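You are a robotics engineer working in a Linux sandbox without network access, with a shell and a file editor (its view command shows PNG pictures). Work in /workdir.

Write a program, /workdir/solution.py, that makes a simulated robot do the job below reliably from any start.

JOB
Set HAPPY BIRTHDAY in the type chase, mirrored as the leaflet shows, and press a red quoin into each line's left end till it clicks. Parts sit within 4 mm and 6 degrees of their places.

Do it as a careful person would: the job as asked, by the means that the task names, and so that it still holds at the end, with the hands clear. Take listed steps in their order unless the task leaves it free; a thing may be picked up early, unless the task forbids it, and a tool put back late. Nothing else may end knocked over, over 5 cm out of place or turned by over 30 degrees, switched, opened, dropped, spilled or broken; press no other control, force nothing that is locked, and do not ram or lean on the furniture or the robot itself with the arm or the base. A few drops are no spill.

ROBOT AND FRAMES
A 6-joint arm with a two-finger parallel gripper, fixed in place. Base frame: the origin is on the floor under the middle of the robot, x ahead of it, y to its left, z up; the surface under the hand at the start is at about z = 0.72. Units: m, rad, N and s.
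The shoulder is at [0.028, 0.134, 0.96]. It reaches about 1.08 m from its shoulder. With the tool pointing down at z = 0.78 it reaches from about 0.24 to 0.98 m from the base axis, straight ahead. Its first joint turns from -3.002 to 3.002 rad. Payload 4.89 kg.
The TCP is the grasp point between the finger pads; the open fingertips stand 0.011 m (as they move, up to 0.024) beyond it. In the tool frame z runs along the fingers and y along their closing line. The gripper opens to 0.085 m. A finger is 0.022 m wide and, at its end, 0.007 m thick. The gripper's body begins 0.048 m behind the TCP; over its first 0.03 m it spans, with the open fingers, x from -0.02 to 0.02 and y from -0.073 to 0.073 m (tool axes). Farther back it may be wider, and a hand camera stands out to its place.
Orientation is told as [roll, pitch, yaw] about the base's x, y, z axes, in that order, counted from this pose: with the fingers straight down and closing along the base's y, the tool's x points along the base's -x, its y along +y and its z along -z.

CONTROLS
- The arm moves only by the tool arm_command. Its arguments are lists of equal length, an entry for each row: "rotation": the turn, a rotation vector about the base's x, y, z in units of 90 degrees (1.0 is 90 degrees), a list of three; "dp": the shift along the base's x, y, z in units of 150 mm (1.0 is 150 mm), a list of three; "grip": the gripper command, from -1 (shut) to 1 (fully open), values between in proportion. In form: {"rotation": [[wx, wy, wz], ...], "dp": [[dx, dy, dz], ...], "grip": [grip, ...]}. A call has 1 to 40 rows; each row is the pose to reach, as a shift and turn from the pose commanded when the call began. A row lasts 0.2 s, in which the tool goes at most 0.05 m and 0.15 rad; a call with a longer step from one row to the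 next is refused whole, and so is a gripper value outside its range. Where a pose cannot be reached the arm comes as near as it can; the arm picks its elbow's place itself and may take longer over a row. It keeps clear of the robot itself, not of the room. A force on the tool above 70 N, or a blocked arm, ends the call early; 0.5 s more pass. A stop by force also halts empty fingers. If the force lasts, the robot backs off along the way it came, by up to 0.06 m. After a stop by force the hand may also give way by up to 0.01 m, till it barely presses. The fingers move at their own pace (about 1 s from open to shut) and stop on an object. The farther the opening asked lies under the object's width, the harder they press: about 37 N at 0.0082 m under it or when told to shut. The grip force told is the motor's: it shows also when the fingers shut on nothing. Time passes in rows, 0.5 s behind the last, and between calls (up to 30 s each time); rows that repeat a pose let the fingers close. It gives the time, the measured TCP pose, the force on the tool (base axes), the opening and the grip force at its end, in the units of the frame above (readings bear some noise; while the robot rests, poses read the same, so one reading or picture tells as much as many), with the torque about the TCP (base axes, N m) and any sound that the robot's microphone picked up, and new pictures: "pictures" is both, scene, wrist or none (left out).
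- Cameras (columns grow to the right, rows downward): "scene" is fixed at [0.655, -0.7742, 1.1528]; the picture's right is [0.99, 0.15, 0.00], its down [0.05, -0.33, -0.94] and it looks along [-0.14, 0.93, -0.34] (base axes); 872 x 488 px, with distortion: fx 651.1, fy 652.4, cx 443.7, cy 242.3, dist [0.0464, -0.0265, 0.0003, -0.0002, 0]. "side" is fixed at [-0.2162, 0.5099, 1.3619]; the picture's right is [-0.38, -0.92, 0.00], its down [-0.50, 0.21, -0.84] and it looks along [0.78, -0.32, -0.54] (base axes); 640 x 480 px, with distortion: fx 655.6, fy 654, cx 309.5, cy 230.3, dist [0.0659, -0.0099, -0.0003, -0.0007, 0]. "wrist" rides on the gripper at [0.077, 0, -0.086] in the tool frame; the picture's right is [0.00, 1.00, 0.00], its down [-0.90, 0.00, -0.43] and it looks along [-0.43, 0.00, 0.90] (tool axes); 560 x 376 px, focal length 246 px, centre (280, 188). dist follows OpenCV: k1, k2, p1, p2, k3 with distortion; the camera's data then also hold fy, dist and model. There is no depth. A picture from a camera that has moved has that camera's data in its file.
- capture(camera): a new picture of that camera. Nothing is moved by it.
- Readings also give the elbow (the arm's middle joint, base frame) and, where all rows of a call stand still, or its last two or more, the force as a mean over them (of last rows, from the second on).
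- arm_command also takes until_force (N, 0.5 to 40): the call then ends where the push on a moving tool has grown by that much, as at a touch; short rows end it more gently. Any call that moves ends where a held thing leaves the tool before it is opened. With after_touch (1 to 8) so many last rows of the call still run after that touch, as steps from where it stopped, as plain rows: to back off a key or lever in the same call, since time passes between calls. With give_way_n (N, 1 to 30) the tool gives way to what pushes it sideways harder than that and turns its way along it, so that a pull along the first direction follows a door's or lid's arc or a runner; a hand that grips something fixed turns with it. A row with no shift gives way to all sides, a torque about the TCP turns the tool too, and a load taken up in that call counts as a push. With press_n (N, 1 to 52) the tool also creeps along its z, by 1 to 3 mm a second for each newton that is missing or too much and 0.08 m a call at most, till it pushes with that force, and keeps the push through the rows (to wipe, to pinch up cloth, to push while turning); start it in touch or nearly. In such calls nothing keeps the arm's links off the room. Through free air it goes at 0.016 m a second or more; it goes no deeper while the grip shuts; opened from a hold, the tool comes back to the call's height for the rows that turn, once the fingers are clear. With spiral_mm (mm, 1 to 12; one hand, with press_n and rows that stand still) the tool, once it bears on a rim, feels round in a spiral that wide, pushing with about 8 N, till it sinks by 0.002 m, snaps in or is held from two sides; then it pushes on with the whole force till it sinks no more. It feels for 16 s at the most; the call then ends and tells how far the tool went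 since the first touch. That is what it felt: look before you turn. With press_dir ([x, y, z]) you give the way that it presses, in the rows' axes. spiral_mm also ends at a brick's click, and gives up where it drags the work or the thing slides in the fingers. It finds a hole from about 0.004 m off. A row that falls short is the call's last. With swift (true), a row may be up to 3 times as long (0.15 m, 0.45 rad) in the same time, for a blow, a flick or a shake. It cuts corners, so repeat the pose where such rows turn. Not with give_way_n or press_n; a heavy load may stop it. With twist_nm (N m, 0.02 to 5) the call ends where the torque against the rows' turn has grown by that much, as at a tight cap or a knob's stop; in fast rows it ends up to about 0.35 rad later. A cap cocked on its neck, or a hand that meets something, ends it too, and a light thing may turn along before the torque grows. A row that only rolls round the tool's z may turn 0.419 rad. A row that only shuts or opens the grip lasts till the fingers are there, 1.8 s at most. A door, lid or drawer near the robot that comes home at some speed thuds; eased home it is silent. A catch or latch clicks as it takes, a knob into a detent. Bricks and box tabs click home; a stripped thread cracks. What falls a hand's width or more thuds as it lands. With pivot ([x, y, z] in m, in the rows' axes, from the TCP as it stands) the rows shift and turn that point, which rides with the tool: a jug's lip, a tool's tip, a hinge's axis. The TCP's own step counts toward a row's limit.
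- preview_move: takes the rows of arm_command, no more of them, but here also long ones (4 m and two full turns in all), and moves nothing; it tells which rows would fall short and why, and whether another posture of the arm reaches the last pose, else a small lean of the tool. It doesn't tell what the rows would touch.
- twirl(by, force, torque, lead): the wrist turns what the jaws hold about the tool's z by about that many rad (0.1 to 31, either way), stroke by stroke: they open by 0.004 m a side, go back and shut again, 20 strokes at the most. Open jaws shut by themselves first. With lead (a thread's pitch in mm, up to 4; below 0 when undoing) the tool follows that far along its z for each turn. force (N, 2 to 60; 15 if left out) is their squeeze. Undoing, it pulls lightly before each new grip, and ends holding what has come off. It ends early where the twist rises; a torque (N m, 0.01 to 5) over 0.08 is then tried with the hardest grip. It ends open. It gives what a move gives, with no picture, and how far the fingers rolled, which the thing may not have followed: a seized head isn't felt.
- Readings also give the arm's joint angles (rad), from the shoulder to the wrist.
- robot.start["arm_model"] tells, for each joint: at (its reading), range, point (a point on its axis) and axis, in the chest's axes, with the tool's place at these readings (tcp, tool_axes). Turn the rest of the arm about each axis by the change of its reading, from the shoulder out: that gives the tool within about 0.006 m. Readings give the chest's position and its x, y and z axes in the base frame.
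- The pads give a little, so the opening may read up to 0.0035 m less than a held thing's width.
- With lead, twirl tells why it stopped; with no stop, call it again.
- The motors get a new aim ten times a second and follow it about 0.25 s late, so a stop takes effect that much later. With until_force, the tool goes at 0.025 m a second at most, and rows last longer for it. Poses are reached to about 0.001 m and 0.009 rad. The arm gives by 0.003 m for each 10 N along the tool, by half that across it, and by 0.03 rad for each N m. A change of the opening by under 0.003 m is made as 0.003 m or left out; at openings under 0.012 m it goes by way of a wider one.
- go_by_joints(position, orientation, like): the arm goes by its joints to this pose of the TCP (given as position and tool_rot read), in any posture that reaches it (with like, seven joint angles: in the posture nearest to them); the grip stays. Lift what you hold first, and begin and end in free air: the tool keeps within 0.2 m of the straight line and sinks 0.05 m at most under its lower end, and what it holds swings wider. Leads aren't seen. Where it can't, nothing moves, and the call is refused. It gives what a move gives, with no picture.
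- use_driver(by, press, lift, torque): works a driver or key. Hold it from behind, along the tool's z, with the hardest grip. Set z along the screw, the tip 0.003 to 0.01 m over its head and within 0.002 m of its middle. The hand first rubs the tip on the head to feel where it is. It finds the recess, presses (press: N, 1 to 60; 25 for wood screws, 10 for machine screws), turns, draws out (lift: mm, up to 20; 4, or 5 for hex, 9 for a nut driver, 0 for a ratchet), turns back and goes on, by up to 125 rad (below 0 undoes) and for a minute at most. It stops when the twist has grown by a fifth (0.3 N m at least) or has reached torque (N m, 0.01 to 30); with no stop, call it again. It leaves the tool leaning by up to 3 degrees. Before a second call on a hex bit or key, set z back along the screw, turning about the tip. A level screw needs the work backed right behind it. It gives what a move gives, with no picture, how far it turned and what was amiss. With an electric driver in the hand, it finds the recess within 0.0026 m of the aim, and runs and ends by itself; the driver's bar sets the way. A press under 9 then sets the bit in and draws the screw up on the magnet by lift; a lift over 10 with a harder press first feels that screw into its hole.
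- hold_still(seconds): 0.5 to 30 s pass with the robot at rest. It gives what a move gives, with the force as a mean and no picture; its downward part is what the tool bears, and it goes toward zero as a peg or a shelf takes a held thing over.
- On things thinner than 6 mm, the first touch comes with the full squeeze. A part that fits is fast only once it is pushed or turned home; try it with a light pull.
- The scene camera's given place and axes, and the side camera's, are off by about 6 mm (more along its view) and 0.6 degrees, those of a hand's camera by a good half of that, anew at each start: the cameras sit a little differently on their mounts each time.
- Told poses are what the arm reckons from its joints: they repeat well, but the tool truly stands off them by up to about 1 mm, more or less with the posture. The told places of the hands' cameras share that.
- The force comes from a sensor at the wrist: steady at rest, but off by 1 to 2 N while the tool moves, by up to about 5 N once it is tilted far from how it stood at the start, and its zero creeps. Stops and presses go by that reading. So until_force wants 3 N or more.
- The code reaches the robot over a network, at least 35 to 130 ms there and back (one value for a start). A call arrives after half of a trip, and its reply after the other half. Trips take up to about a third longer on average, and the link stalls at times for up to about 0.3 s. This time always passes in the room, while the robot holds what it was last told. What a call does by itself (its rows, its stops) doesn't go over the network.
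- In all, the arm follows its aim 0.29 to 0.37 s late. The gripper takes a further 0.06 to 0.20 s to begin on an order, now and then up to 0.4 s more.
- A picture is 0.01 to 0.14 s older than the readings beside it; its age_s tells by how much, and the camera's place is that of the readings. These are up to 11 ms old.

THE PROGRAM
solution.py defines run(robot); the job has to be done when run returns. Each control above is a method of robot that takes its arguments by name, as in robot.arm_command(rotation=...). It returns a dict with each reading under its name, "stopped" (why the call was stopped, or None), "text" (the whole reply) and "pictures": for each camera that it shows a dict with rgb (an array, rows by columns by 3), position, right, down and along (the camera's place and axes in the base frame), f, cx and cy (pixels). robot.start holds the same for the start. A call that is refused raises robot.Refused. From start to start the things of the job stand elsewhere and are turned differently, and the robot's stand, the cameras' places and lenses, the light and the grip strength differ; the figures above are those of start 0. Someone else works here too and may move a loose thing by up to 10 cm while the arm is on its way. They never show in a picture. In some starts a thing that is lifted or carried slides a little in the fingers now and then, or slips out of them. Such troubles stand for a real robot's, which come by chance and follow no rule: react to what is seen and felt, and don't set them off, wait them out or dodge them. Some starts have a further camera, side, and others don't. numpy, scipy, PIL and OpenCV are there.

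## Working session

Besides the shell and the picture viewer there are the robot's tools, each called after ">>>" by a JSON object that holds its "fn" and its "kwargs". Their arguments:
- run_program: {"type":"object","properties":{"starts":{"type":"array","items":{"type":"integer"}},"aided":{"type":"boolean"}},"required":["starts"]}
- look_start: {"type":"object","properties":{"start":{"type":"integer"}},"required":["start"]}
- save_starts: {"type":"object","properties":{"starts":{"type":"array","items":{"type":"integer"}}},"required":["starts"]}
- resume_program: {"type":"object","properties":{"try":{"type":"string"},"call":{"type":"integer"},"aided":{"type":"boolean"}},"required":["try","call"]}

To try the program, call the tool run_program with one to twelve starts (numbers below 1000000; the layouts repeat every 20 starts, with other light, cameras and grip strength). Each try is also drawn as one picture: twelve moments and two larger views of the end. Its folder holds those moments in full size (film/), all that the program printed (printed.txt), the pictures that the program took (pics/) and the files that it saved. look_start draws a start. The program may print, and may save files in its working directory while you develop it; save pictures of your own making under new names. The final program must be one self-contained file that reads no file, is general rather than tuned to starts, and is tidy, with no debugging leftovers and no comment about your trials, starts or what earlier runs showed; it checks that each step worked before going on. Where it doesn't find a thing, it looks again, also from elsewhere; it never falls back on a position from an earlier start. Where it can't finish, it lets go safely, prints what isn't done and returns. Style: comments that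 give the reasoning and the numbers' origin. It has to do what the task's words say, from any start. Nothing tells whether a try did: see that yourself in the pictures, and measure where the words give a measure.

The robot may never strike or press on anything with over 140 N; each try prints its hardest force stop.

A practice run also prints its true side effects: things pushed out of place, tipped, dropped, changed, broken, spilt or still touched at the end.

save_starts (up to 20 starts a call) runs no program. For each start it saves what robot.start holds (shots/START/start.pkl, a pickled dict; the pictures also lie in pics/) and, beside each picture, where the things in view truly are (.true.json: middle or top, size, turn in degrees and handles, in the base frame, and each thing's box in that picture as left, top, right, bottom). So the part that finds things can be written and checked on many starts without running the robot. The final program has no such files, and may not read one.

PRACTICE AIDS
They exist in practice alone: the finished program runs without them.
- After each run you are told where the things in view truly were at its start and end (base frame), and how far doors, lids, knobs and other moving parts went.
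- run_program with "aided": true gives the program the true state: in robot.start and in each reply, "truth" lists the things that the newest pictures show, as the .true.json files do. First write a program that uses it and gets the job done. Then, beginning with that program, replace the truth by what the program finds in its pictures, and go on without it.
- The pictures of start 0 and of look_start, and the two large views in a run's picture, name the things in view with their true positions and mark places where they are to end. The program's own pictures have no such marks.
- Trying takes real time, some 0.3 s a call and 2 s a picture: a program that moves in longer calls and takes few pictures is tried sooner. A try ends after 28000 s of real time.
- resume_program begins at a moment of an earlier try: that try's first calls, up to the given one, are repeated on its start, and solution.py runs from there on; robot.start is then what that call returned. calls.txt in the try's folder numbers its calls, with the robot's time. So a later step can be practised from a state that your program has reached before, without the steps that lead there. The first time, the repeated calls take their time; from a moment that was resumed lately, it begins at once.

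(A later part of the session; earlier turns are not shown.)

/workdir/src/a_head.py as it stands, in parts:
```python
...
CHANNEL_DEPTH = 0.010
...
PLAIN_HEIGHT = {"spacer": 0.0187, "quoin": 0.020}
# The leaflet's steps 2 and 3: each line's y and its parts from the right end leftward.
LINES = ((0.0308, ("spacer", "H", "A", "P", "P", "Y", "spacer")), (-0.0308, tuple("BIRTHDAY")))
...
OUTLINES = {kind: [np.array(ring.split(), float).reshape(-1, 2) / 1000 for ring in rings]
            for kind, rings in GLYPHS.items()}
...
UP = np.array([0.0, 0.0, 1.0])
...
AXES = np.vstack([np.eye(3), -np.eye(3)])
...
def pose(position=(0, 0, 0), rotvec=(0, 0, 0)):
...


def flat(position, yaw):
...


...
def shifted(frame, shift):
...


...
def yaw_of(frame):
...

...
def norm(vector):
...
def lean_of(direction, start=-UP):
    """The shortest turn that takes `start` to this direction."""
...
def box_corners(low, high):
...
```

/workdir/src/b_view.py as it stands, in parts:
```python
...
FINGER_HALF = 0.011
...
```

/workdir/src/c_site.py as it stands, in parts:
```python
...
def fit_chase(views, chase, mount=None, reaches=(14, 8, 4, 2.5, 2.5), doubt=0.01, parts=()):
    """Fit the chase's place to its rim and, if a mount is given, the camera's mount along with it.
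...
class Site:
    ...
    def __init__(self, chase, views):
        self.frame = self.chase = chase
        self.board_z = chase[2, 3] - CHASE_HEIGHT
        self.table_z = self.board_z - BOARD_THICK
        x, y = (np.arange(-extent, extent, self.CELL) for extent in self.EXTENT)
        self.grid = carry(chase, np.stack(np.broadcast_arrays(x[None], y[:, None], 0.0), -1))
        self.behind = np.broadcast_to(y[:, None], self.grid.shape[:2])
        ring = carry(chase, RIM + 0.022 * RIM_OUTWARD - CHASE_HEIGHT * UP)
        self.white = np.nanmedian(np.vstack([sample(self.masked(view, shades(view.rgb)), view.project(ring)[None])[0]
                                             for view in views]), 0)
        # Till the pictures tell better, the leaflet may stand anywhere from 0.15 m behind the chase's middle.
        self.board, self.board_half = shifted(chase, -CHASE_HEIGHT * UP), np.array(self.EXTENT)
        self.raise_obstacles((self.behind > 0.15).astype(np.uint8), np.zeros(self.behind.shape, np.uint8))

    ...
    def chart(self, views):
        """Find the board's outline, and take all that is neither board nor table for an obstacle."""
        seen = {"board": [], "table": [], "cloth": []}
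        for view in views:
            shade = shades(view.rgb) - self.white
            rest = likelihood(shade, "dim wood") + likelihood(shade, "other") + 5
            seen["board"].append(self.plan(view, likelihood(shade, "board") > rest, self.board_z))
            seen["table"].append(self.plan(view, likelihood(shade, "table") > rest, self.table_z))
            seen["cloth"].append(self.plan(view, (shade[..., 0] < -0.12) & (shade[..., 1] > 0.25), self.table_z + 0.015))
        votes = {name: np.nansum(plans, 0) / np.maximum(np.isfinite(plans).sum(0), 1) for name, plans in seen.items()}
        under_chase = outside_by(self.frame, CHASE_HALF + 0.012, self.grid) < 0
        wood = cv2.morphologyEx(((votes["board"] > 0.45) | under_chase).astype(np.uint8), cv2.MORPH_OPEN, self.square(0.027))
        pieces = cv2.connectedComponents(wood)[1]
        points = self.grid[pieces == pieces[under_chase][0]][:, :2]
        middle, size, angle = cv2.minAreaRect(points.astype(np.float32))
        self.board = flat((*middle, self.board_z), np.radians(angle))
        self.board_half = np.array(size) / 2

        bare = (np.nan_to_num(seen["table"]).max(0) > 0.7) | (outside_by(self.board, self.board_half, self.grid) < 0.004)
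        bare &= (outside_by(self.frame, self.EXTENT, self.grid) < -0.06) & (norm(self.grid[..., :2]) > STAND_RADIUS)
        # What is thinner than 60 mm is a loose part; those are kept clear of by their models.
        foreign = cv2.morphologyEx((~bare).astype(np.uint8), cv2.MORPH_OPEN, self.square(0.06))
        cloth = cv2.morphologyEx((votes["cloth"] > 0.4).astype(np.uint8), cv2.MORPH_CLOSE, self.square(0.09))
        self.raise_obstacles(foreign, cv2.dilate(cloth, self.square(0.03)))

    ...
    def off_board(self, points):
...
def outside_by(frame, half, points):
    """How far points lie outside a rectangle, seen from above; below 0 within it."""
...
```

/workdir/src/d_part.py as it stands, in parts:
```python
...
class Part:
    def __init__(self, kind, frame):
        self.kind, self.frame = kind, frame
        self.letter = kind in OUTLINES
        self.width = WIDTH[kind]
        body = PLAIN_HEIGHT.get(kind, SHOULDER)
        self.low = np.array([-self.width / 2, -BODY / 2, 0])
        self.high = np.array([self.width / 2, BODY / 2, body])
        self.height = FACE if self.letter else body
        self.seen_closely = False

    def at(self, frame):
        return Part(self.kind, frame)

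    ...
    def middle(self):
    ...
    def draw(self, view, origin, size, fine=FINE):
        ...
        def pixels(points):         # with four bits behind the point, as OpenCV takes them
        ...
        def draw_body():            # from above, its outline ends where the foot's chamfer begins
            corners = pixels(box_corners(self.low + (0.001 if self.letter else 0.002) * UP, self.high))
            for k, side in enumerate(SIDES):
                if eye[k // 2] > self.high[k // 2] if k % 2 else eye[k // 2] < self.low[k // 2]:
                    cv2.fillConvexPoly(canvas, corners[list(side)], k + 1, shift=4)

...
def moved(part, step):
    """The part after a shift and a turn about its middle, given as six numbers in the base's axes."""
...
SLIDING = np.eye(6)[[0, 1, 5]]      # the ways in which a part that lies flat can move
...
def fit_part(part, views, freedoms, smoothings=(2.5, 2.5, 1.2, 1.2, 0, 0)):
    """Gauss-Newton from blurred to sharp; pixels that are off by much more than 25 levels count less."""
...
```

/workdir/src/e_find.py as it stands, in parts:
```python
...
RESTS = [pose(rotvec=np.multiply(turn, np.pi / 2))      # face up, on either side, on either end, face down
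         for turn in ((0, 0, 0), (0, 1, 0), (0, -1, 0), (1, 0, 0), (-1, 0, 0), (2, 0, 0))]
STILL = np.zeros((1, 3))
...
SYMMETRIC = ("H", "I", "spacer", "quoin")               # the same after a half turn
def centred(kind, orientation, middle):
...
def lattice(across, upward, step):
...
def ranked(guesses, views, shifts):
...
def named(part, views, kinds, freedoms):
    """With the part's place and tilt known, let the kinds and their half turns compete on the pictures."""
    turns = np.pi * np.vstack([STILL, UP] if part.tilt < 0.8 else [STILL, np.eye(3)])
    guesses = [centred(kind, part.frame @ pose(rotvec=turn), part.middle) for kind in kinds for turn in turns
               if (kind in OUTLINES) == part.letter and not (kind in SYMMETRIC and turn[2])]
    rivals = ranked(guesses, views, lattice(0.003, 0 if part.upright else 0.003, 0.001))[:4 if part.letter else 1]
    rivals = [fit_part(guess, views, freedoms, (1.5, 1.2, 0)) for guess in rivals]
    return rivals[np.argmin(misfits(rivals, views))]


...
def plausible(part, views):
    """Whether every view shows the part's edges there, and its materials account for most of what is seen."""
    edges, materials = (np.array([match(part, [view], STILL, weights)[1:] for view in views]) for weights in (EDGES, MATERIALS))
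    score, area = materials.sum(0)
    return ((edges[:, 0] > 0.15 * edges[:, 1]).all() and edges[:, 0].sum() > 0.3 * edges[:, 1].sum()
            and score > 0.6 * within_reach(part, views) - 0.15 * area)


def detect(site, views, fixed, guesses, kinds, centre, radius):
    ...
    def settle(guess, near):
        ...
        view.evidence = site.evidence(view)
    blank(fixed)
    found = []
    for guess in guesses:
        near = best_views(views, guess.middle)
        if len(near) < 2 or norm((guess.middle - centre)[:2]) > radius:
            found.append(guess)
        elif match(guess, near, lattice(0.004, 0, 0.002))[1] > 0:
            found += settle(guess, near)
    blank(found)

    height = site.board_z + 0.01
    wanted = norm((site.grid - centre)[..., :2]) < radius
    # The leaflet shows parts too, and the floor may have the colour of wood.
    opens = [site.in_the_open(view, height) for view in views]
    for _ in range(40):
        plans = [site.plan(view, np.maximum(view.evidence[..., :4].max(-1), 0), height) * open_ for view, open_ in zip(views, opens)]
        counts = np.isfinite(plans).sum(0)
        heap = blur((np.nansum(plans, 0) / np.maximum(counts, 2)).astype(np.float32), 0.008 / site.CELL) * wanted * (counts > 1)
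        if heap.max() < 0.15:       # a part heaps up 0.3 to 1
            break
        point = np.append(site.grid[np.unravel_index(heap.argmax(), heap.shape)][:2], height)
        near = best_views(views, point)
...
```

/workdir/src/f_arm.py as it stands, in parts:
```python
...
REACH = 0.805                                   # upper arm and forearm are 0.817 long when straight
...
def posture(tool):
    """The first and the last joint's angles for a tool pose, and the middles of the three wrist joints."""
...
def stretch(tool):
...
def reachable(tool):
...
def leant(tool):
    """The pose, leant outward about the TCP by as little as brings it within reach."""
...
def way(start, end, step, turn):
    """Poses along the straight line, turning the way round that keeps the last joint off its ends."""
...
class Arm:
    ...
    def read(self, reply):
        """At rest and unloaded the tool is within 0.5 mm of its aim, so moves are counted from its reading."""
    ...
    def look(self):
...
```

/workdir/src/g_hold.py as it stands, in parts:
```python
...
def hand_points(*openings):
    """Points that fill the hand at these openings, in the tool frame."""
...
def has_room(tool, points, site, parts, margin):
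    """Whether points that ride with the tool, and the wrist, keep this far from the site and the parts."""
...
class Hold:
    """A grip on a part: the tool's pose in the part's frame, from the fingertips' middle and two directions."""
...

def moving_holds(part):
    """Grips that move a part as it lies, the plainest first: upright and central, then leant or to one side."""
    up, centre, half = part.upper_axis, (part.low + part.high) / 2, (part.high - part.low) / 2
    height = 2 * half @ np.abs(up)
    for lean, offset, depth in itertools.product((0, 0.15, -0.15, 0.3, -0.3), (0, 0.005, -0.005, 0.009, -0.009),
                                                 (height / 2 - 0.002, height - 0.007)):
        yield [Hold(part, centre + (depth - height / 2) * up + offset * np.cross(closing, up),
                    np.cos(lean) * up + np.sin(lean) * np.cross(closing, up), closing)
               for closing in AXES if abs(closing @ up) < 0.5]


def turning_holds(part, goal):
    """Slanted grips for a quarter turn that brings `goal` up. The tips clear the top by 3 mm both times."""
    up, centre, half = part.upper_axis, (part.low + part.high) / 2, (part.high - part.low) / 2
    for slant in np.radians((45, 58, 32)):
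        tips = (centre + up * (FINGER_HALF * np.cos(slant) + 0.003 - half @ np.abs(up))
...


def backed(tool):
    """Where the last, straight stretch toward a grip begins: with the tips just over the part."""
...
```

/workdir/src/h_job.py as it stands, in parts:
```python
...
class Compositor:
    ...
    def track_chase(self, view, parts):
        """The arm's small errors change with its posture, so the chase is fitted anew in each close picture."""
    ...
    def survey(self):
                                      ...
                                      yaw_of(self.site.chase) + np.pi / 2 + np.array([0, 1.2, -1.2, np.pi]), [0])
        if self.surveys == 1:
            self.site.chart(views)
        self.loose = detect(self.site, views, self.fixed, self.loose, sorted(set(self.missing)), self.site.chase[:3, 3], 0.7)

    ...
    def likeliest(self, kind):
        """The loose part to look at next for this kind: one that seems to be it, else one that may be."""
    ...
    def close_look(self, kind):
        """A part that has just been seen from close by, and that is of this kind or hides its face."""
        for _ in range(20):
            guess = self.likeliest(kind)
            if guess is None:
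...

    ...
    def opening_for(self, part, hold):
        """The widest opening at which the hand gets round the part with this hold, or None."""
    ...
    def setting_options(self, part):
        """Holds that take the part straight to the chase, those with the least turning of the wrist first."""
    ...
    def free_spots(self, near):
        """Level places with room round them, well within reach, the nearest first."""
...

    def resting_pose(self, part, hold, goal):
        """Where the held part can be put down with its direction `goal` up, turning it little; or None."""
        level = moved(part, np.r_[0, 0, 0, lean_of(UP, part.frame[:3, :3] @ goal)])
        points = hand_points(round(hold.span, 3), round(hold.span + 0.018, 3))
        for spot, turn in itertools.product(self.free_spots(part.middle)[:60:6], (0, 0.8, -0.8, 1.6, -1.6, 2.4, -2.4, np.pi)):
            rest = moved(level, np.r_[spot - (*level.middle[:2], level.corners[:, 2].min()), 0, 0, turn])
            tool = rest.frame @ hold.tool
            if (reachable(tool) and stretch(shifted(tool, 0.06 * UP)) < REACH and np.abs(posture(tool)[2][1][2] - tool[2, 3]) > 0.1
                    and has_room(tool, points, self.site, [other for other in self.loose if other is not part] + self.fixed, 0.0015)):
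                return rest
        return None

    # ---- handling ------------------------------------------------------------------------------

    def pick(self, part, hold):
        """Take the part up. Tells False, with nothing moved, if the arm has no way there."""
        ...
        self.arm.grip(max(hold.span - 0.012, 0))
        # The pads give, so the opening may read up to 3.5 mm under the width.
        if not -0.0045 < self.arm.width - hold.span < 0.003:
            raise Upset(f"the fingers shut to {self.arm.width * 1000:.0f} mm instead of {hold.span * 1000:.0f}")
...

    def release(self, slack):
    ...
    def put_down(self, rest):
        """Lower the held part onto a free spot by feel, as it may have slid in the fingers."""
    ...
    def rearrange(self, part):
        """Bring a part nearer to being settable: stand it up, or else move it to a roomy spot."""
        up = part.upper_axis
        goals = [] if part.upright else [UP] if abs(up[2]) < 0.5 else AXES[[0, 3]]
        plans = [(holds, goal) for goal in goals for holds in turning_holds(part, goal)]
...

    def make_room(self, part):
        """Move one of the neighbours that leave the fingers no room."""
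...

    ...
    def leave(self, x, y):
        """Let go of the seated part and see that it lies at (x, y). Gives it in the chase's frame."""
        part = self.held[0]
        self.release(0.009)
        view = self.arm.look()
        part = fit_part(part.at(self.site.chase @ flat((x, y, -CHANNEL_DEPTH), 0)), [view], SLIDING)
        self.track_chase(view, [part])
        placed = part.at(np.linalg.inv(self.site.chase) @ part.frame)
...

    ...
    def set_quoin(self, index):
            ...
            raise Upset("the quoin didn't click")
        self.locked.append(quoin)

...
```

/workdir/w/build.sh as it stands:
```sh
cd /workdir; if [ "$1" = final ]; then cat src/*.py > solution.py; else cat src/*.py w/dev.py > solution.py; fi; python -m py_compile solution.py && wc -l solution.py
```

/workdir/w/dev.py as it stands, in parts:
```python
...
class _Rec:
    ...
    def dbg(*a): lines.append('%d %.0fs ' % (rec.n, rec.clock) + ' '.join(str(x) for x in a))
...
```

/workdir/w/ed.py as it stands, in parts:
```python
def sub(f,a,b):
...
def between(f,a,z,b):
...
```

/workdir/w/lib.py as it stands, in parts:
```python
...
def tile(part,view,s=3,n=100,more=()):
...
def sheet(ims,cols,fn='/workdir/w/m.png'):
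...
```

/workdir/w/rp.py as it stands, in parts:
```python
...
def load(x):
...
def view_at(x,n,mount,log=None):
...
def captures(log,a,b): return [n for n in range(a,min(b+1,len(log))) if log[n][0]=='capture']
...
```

```bash
cd /workdir/runs && grep -v -E "track_chase|inspect" 011_start235/dbg.txt | sed -n '/^6[7-9][0-9] /,/^75[0-9] /p' | cut -c1-150; grep -A4 -E "moving it|slipped" 011_start221/dbg.txt 011_start229/dbg.txt -h | grep -v -E "track_chase|inspect|seat|slide|--" | cut -c1-140; cd ../w; python c.py 235 688 697
```

```text
672 818s set_quoin ('snap', -90.0)
678 822s look_again ('quoin[199, 617, 739] yaw29 tilt0*', 'quoin[200, 618, 739] yaw29 tilt0*')
685 831s pick (True, 'quoin[200, 618, 739] yaw29 tilt0', [-2.5, 0.0, 35.1], 36.0)
693 842s seat ([-100.1, -30.8], [-100.2, -31.0, -7.5])
694 844s slide [-101.1, -30.6, -6.5]
697 847s PRINT quoin: the part doesn't lie in its place
716 865s look_again ('quoin[330, 481, 744] yaw-0 tilt0', 'quoin[330, 481, 744] yaw-1 tilt0*')
723 874s pick (True, 'quoin[330, 481, 744] yaw-1 tilt0', [-2.5, 0.0, 35.1], 36.0)
728 878s PRINT quoin: the part has slid in the fingers
735 888s put_down quoin[243, 485, 739] yaw-0 tilt0
741 891s look_again ('quoin[243, 485, 739] yaw-0 tilt0', 'quoin[243, 485, 739] yaw0 tilt0*')
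748 900s pick (True, 'quoin[243, 485, 739] yaw0 tilt0', [-2.5, 0.0, 35.1], 36.0)
756 910s seat ([-100.1, -30.8], [-101.2, -30.5, -5.3])
122 161s PRINT A: the part slipped out of the fingers
145 179s look_again ('A[683, 715, 739] yaw0 tilt0', 'A[683, 715, 739] yaw-0 tilt0*')
145 179s PRINT A: moving it to get a grip for setting
149 179s pick (False, 'A[683, 715, 739] yaw-0 tilt0*', [0.0, -12.5, 31.4], 24.0)
156 192s pick (True, 'A[683, 715, 739] yaw-0 tilt0*', [0.0, -12.5, 31.4], 29.5)
163 202s put_down A[621, 541, 739] yaw-0 tilt0
232 288s PRINT P: moving it to get a grip for setting
239 300s pick (True, 'P[750, 630, 739] yaw0 tilt0*', [0.0, -3.6, 31.7], 24.5)
246 310s put_down P[621, 541, 739] yaw0 tilt0
252 316s look_again ('P[621, 541, 739] yaw0 tilt0', 'P[622, 541, 739] yaw1 tilt0*')
553 675s PRINT A: moving it to get a grip for setting
560 686s pick (True, 'A[391, 460, 733] yaw115 tilt180*', [12.3, 0.0, -7.1], 36.0)
567 698s put_down A[474, 436, 735] yaw145 tilt90
574 704s look_again ('A[474, 436, 735] yaw145 tilt90', 'A[474, 436, 735] yaw-124 tilt90*')
574 704s PRINT A: moving it to get a grip for setting
581 715s pick (True, 'A[474, 436, 735] yaw-124 tilt90*', [12.3, 0.0, 27.1], 36.0)
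588 726s put_down A[390, 436, 730] yaw-19 tilt0
595 732s look_again ('A[390, 436, 730] yaw-19 tilt0', 'A[390, 436, 730] yaw162 tilt0*')
646 798s PRINT quoin: moving it to get a grip for setting
650 798s pick (False, 'quoin[628, 761, 739] yaw2 tilt0*', [0.0, -7.2, 31.1], 44.9)
654 798s pick (False, 'quoin[628, 761, 739] yaw2 tilt0*', [0.0, -7.2, 36.1], 44.9)
658 798s pick (False, 'quoin[628, 761, 739] yaw2 tilt0*', [0.0, -12.2, 31.1], 44.9)
662 798s pick (False, 'quoin[628, 761, 739] yaw2 tilt0*', [0.0, -12.2, 36.1], 44.9)
232 285s PRINT spacer: moving it to get a grip for setting
239 296s pick (True, 'spacer[72, 682, 736] yaw108 tilt22*', [0.0, 0.0, 30.7], 33.3)
246 306s put_down spacer[181, 525, 739] yaw108 tilt0
252 312s look_again ('spacer[181, 525, 739] yaw108 tilt0', 'spacer[180, 525, 739] yaw108 tilt0*')
302 375s PRINT I: moving it to get a grip for setting
306 375s pick (False, 'I[60, 443, 727] yaw-18 tilt90*', [21.1, 0.0, 15.0], 44.9)
310 375s pick (False, 'I[60, 443, 727] yaw-18 tilt90*', [22.6, 0.0, 15.0], 44.9)
317 385s pick (True, 'I[60, 443, 727] yaw-18 tilt90*', [21.1, 0.0, 15.0], 36.0)
324 395s put_down I[160, 462, 736] yaw-18 tilt90
330 398s PRINT I: moving it to get a grip for setting
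334 398s pick (False, 'I[159, 462, 736] yaw-104 tilt90*', [20.6, 0.0, 27.1], 53.7)
341 409s pick (True, 'I[159, 462, 736] yaw-104 tilt90*', [21.1, 0.0, 10.0], 36.0)
348 418s put_down I[244, 462, 736] yaw-104 tilt90
354 423s PRINT I: moving it to get a grip for setting
361 436s pick (True, 'I[244, 462, 736] yaw1 tilt90*', [20.6, 0.0, 27.1], 36.0)
368 448s put_down I[181, 525, 739] yaw-45 tilt0
374 453s look_again ('I[181, 525, 739] yaw-45 tilt0', 'I[181, 525, 739] yaw-46 tilt0*')
485 595s PRINT D: the part slipped out of the fingers
504 613s PRINT D: not where it was; looking round
595 732s PRINT Y: the part slipped out of the fingers
635 755s look_again ('Y[138, 331, 730] yaw56 tilt0', 'Y[138, 332, 730] yaw56 tilt0*')
642 764s pick (True, 'Y[138, 332, 730] yaw56 tilt0', [0.0, 0.0, 35.1], 36.0)
688 6 dp [ 132.1 -137.2   -0.6] {} -> [329.6 479.4 809. ] [-0. -0. -0.] F [0.4 0.4 0.1] w36.0 t834  
689 2 dp [-0.2  1.1 -7.6] {} -> [328.7 480.9 801.6] [ 0. -0. -0.] F [0.3 0.5 0.4] w36.0 t836  
690 capture
691 6 dp [  1.1  -0.6 -16.2] {'until_force': 4} -> [330.1 480.8 785.6] [ 0. -0. -0.] F [0.8 0.3 0.2] w36.0 t838  
692 12 dp [ -0.3  -0.5 -20.2] {'until_force': 4} -> [329.1 480.2 771.9] [ 0. -0. -0.] F [0.  0.6 0.5] w36.0 t840 stopped in row 10: the force on the tool changed by as much as was asked; the commanded pose now lies on the row's line, as far along as the tool got 
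693 2 dp [0.  0.  0.7] {} -> [329.3 480.  771.9] [ 0. -0. -0.] F [-1.8  1.   0.4] w36.0 t842  
694 9 dp [-4.4  0.   0. ] {'until_force': 3} -> [328.3 480.4 772.9] [ 0. -0. -0.] F [1.2 0.5 0.1] w36.0 t844 stopped in row 8: the force on the tool changed by as much as was asked; the commanded pose now lies on the row's line, as far along as the tool got 
695 2 dp [0. 0. 0.] {} -> [328.4 480.4 772.9] [ 0. -0. -0.] F [ 0.5  0.4 -0.2] w44.8 t845  
696 2 dp [ 0.  0. 40.] {} -> [328.2 480.  812.9] [ 0. -0. -0.] F [ 0.4  0.2 -0.5] w44.8 t847  
697 capture
```

```bash
cd /workdir/w && grep -E "^(69[0-9]|75[0-9]|76[0-9]) " ../runs/011_start235/dbg.txt | cut -c1-140; cat > qq.py <<'E'
from rp import *
import re,warnings; warnings.simplefilter('ignore')
x='235'; d,log=load(x); txt=open(d+'/dbg.txt').read().splitlines()
c,yaw,m=eval([l for l in txt if ' find_chase ' in l][0].split('find_chase ')[1]); m=np.array(m)/1000
chase=flat(np.array(c)/1000,yaw); ims=[]
for n in [690,697]+captures(log,711,728)+captures(log,750,762):
    v=view_at(x,n,m,log); ch=fit_chase([v],chase,None,(6,3,2.5),0.001)[0]
    p=Part('quoin',ch@flat((-0.1015,-0.0308,-0.0085),0)); q=fit_part(p,[v],SLIDING); r=np.linalg.inv(p.frame)@q.frame
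    print(n,(r[:2,3]*1000).round(1),np.degrees(yaw_of(r)).round(1)); ims.append(tile(p,v,2,130,[q]))
sheet(ims,4)
E
python qq.py
```

```text
690 836s track_chase ([432.1, 510.9], np.float64(-0.13), -0.3, np.float64(0.3))
693 842s seat ([-100.1, -30.8], [-100.2, -31.0, -7.5])
694 844s slide [-101.1, -30.6, -6.5]
697 847s track_chase ([432.1, 510.7], np.float64(-0.15), '', np.float64(0.0))
697 847s PRINT quoin: the part doesn't lie in its place
753 904s track_chase ([431.7, 510.7], np.float64(-0.13), 1.2, np.float64(0.2))
756 910s seat ([-100.1, -30.8], [-101.2, -30.5, -5.3])
758 913s slide [-101.3, -30.5, -5.2]
761 916s track_chase ([432.2, 510.6], np.float64(-0.13), '', np.float64(0.0))
761 916s leave ('quoin', [-1.2, 0.4], np.float64(-0.3))
765 924s set_quoin ('snap', -88.7)
690 [ 3.9 -0.9] -5.0
697 [2.2 0.5] 0.1
713 [0.1 0.8] -0.3
716 [0.1 0. ] -0.4
728 [ 2.6 -0.9] 3.9
753 [ 0.6 -0.1] -2.2
761 [-0.4  0.4] -0.3
```

View /workdir/w/m.png

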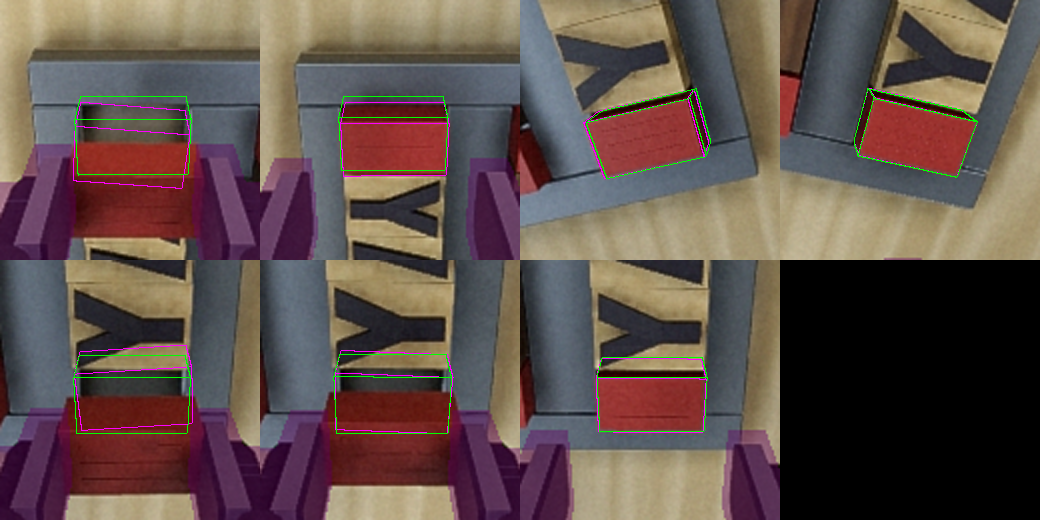

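```bash
cd /workdir/w && python - <<'E'
from ed import *
sub('d_part.py','''    def __init__(self, kind, frame):
        self.kind, self.frame = kind, frame
''','''    def __init__(self, kind, frame, sunk=0):
        """`sunk` is how much of its height a channel hides."""
        self.kind, self.frame, self.sunk = kind, frame, sunk
''')
sub('d_part.py','Part(self.kind, frame)','Part(self.kind, frame, self.sunk)')
sub('d_part.py','''            corners = pixels(box_corners(self.low + (0.001 if self.letter else 0.002) * UP, self.high))
''','''            foot = max(self.sunk, 0.001 if self.letter else 0.002)
            corners = pixels(box_corners(self.low + foot * UP, self.high))
''')
between('h_job.py','''        part = self.held[0]
        self.release(0.009)''','''        self.track_chase(view, [part])''','''        kind = self.held[0].kind
        self.release(0.009)
        view = self.arm.look()
        depth = CHANNEL_DEPTH - QUOIN_TRAVEL * (kind == "quoin")
        part = fit_part(Part(kind, self.site.chase @ flat((x, y, -depth), 0), depth), [view], SLIDING)
''')
sub('a_head.py','''# The leaflet's steps''','''QUOIN_TRAVEL = 0.0015           # a quoin stands this far over the channel's floor till it clicks
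# The leaflet's steps''')
sub('h_job.py','''        self.locked.append(quoin)''','''        self.locked.append(Part("quoin", flat((x, y, -CHANNEL_DEPTH), 0), CHANNEL_DEPTH))''')
between('g_hold.py','def turning_holds','def backed','''def turning_holds(part):
    """Slanted grips for a quarter turn toward lying face up, each with the part's direction that comes up.

    The tool leans one way before the turn and the other way after it, and the camera is on its upper side
    where it leans more. The tips clear the work top by 3 mm both times.
    """
    up, centre, half = part.upper_axis, (part.low + part.high) / 2, (part.high - part.low) / 2
    goals = [] if part.upright else [UP] if abs(up[2]) < 0.5 else AXES[[0, 3, 1, 4]]
    for goal, least, side in itertools.product(goals, np.radians((38, 45, 30)), (1, -1)):
        slant = least if side > 0 else np.pi / 2 - least
        tips = (centre + up * (FINGER_HALF * np.cos(slant) + 0.003 - half @ np.abs(up))
                + goal * (FINGER_HALF * np.sin(slant) + 0.003 - half @ np.abs(goal)))
        yield Hold(part, tips, np.cos(slant) * goal + np.sin(slant) * up, side * np.cross(up, goal)), goal


''')
between('g_hold.py','def moving_holds','def turning_holds','''def moving_holds(part):
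    """Grips that move a part as it lies, each with the part's direction that stays up.

    The plainest come first: upright and central, then to one side, then leant.
    """
    up, centre, half = part.upper_axis, (part.low + part.high) / 2, (part.high - part.low) / 2
    height = 2 * half @ np.abs(up)
    for lean, offset, depth, closing in itertools.product(
            (0, 0.15, -0.15, 0.3, -0.3), (0, 0.005, -0.005, 0.009, -0.009), (height / 2 - 0.002, height - 0.007),
            AXES[np.abs(AXES @ up) < 0.5]):
        yield Hold(part, centre + (depth - height / 2) * up + offset * np.cross(closing, up),
                   np.cos(lean) * up + np.sin(lean) * np.cross(closing, up), closing), up


''')
between('h_job.py','''    def resting_pose''','''    # ---- handling''','''    def resting_pose(self, part, hold, goal):
        """Where the held part can be put down with its direction `goal` up and be taken on from; or None."""
        level = moved(part, np.r_[0, 0, 0, lean_of(UP, part.frame[:3, :3] @ goal)])
        points = hand_points(round(hold.span, 3), round(hold.span + 0.018, 3))
        others = [other for other in self.loose + self.fixed if other is not part]
        for spot, turn in itertools.product(self.free_spots(part.middle)[:90:6], (0, 0.8, -0.8, 1.6, -1.6, 2.4, -2.4, np.pi)):
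            rest = moved(level, np.r_[spot - (*level.middle[:2], level.corners[:, 2].min()), 0, 0, turn])
            tool = rest.frame @ hold.tool
            if (reachable(tool) and stretch(shifted(tool, 0.06 * UP)) < REACH and posture(tool)[2][1][2] > tool[2, 3] + 0.1
                    and has_room(tool, points, self.site, others, 0.0015)
                    and (self.setting_options(rest) or any(self.opening_for(rest, later) for later, _ in turning_holds(rest)))):
                return rest
        return None

''')
between('h_job.py','''        up = part.upper_axis
        goals''','''    def make_room''','''        for hold, goal in itertools.chain(turning_holds(part), moving_holds(part)):
            rest = self.opening_for(part, hold) and self.resting_pose(part, hold, goal)
            if rest and self.pick(part, hold):
                self.put_down(rest)
                return True
        return False

''')
sub('h_job.py','''        # The pads give, so the opening may read up to 3.5 mm under the width.
        if not -0.0045 < self.arm.width - hold.span < 0.003:''','''        # The pads may give by 3.5 mm, on broad faces by 0.3. A spacer is only 2.8 mm narrower the other way.
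        if not (-0.0015 if part.kind == "spacer" and part.upright else -0.0045) < self.arm.width - hold.span < 0.0035:''')
between('e_find.py','''    """With the part's place and tilt known''','''    return rivals[np.argmin''','''    """With the part's place and tilt known, let the kinds and their turns compete on the pictures."""
    turns = np.pi * np.vstack([STILL, UP / 2] if part.kind == "spacer" else [STILL, UP] if part.tilt < 0.8 else [STILL, np.eye(3)])
    guesses = [centred(kind, part.frame @ pose(rotvec=turn), part.middle) for kind in kinds for turn in turns
               if (kind in OUTLINES) == part.letter and not (kind in SYMMETRIC and turn[2] > 3)]
    rivals = ranked(guesses, views, lattice(0.003, 0 if part.upright else 0.003, 0.001))
    rivals = [fit_part(guess, views, freedoms, (1.5, 1.2, 0)) for guess in rivals[:4]
              if part.letter or guess.kind == rivals[0].kind]
''')
sub('e_find.py','''    return ((edges[:, 0] > 0.15 * edges[:, 1]).all() and edges[:, 0].sum() > 0.3 * edges[:, 1].sum()
''','''    # Parts show over half of their drawn edges; shadows and the table's rim under a third in some view.
    return ((edges[:, 0] > 0.2 * edges[:, 1]).all() and edges[:, 0].sum() > 0.4 * edges[:, 1].sum()
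''')
sub('e_find.py','''        if heap.max() < 0.15:       # a part heaps up 0.3 to 1''','''        if heap.max() < 0.1:        # a part heaps up 0.3 to 1, one that hides its face on the board 0.15''')
sub('e_find.py','''            found += settle(guess, near)
''','''            # A distant look that agrees with an earlier close one adds nothing to it.
            found += [guess if guess.seen_closely > part.seen_closely and norm(part.middle - guess.middle) < 0.003 else part
                      for part in settle(guess, near)]
''')
sub('h_job.py','''        for _ in range(20):
            guess = self.likeliest(kind)''','''        for _ in range(40):
            guess = self.likeliest(kind)''')
sub('h_job.py','''        if self.surveys == 1:
            self.site.chart(views)
''','''        self.site.chart(views)
''')
sub('c_site.py','''        # Till the pictures tell better''','''        self.bare = np.zeros(self.behind.shape, bool)
        # Till the pictures tell better''')
sub('c_site.py','''        bare = (np.nan_to_num(seen["table"]).max(0) > 0.7) | (outside_by(self.board, self.board_half, self.grid) < 0.004)
        bare &= (outside_by''','''        self.bare |= (np.nan_to_num(seen["table"]).max(0) > 0.7) | (self.off_board(self.grid) < 0.004)
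        self.bare &= (outside_by''')
sub('c_site.py','''(~bare).astype''','''(~self.bare).astype''')
E
python - <<'E'
import sys; sys.path.insert(0,'/workdir/w')
from rp import *
p=Part('P',flat((0,0,0),0)@RESTS[1])
for h,g in turning_holds(p):
    t=p.frame@h.tool; print(np.degrees(np.arccos(-t[2,2])).round(),'cam up at pick',t[2,0]>0,'place tilt',np.degrees(np.arccos(-h.tool[2,2])).round(),h.tool[2,0]>0)
E
(python reg.py 202 221 225 228 > r1.txt 2>&1 &) ; python reg.py 227 229 231 235 > r2.txt 2>&1; sleep 20; cat r1.txt r2.txt | cut -c1-420
```

```text
52.0 cam up at pick True place tilt 38.0 False
38.0 cam up at pick False place tilt 52.0 True
45.0 cam up at pick True place tilt 45.0 False
45.0 cam up at pick False place tilt 45.0 True
60.0 cam up at pick True place tilt 30.0 False
30.0 cam up at pick False place tilt 60.0 True
202 17 AABDHHIPPRTYYqqss 80s min edge 0.60 mean 0.72 margin 0.02 [] REJ [('T[558, 889, 747] y75 t71 up[1, 0, 0]', [-0.08, 0.11, -0.39, 0.3]), ('I[468, 636, 741] y1 t137 up[0, 0, -1]', [0.14, 0.2, -0.09, 0.04])]
221 17 AABDHHIPPRTYYqqss 69s min edge 0.69 mean 0.73 margin 0.03 [] REJ [('spacer[708, 934, 720] y-18 t73 up[-1, 0, 0]', [-0.0, 0.49, 0.38, 0.71])]
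225 16 AABDHHIPPRTYqqss 88s min edge 0.69 mean 0.70 margin 0.07 ['Y y-55 t0->I[54, 404, 738] y142 t0 up[0, 0, 1] d178'] REJ [('T[643, 807, 726] y-34 t38 up[0, 0, 1]', [0.09, 0.29, -0.64, 0.36]), ('T[612, 798, 742] y-177 t138 up[0, 0, -1]', [0.13, 0.25, -0.3, 0.43])]
228 17 AABDHHIPPRTYYqqss 89s min edge 0.56 mean 0.63 margin 0.02 [] REJ [('T[683, 804, 732] y-156 t33 up[0, 0, 1]', [0.09, 0.28, -0.57, 0.4]), ('I[570, 556, 741] y0 t140 up[0, 0, -1]', [0.06, 0.2, -0.04, 0.08])]
227 17 AABDHHHIPPRYYqqss 78s min edge 0.54 mean 0.56 margin 0.02 ['T y-6 t79->H[99, 676, 734] y132 t90 up[-1, 0, 0] d2'] REJ [('B[748, 870, 722] y-111 t47 up[-1, 0, 0]', [0.34, 0.35, 0.14, 0.67]), ('B[749, 871, 723] y157 t90 up[1, 0, 0]', [0.23, 0.48, 0.05, 0.59]), ('B[732, 857, 735] y-108 t50 up[-1, 0, 0]', [-0.03, 0.31, 0.03, 0.54]), ('T[624, 594, 748] y-1 t125 up[1, 0, 0]', [0.14, 0.19, -0.07, 0.03])]
229 17 AABDHHPPRTTYYqqss 70s min edge 0.60 mean 0.67 margin 0.07 ['I y5 t90->T[54, 443, 723] y174 t55 up[-1, 0, 0] d3'] REJ [('R[575, 539, 751] y-1 t162 up[0, 0, -1]', [0.25, 0.26, -0.04, 0.02]), ('I[571, 484, 741] y-2 t144 up[0, 0, -1]', [0.15, 0.23, -0.05, 0.03])]
231 17 AABDHHIPRRTYYqqss 112s min edge 0.68 mean 0.74 margin 0.10 ['P y102 t90->R[542, 512, 733] y-169 t90 up[1, 0, 0] d2'] REJ [('I[1001, 233, 721] y94 t64 up[1, 0, 0]', [0.0, 0.14, -0.17, 0.83]), ('P[973, 232, 747] y-54 t102 up[-1, 0, 0]', [0.1, 0.28, -0.42, 0.38]), ('I[967, 249, 733] y-52 t118 up[-1, 0, 0]', [0.07, 0.19, -0.02, 0.76])]
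235 17 AABDHHIPPRTYYqqss 77s min edge 0.59 mean 0.74 margin 0.06 [] REJ [('D[572, 537, 750] y178 t177 up[0, 0, -1]', [0.2, 0.27, -0.05, 0.03])]
```

```bash
cd /workdir && sh w/build.sh
```

```text
1611 solution.py
```

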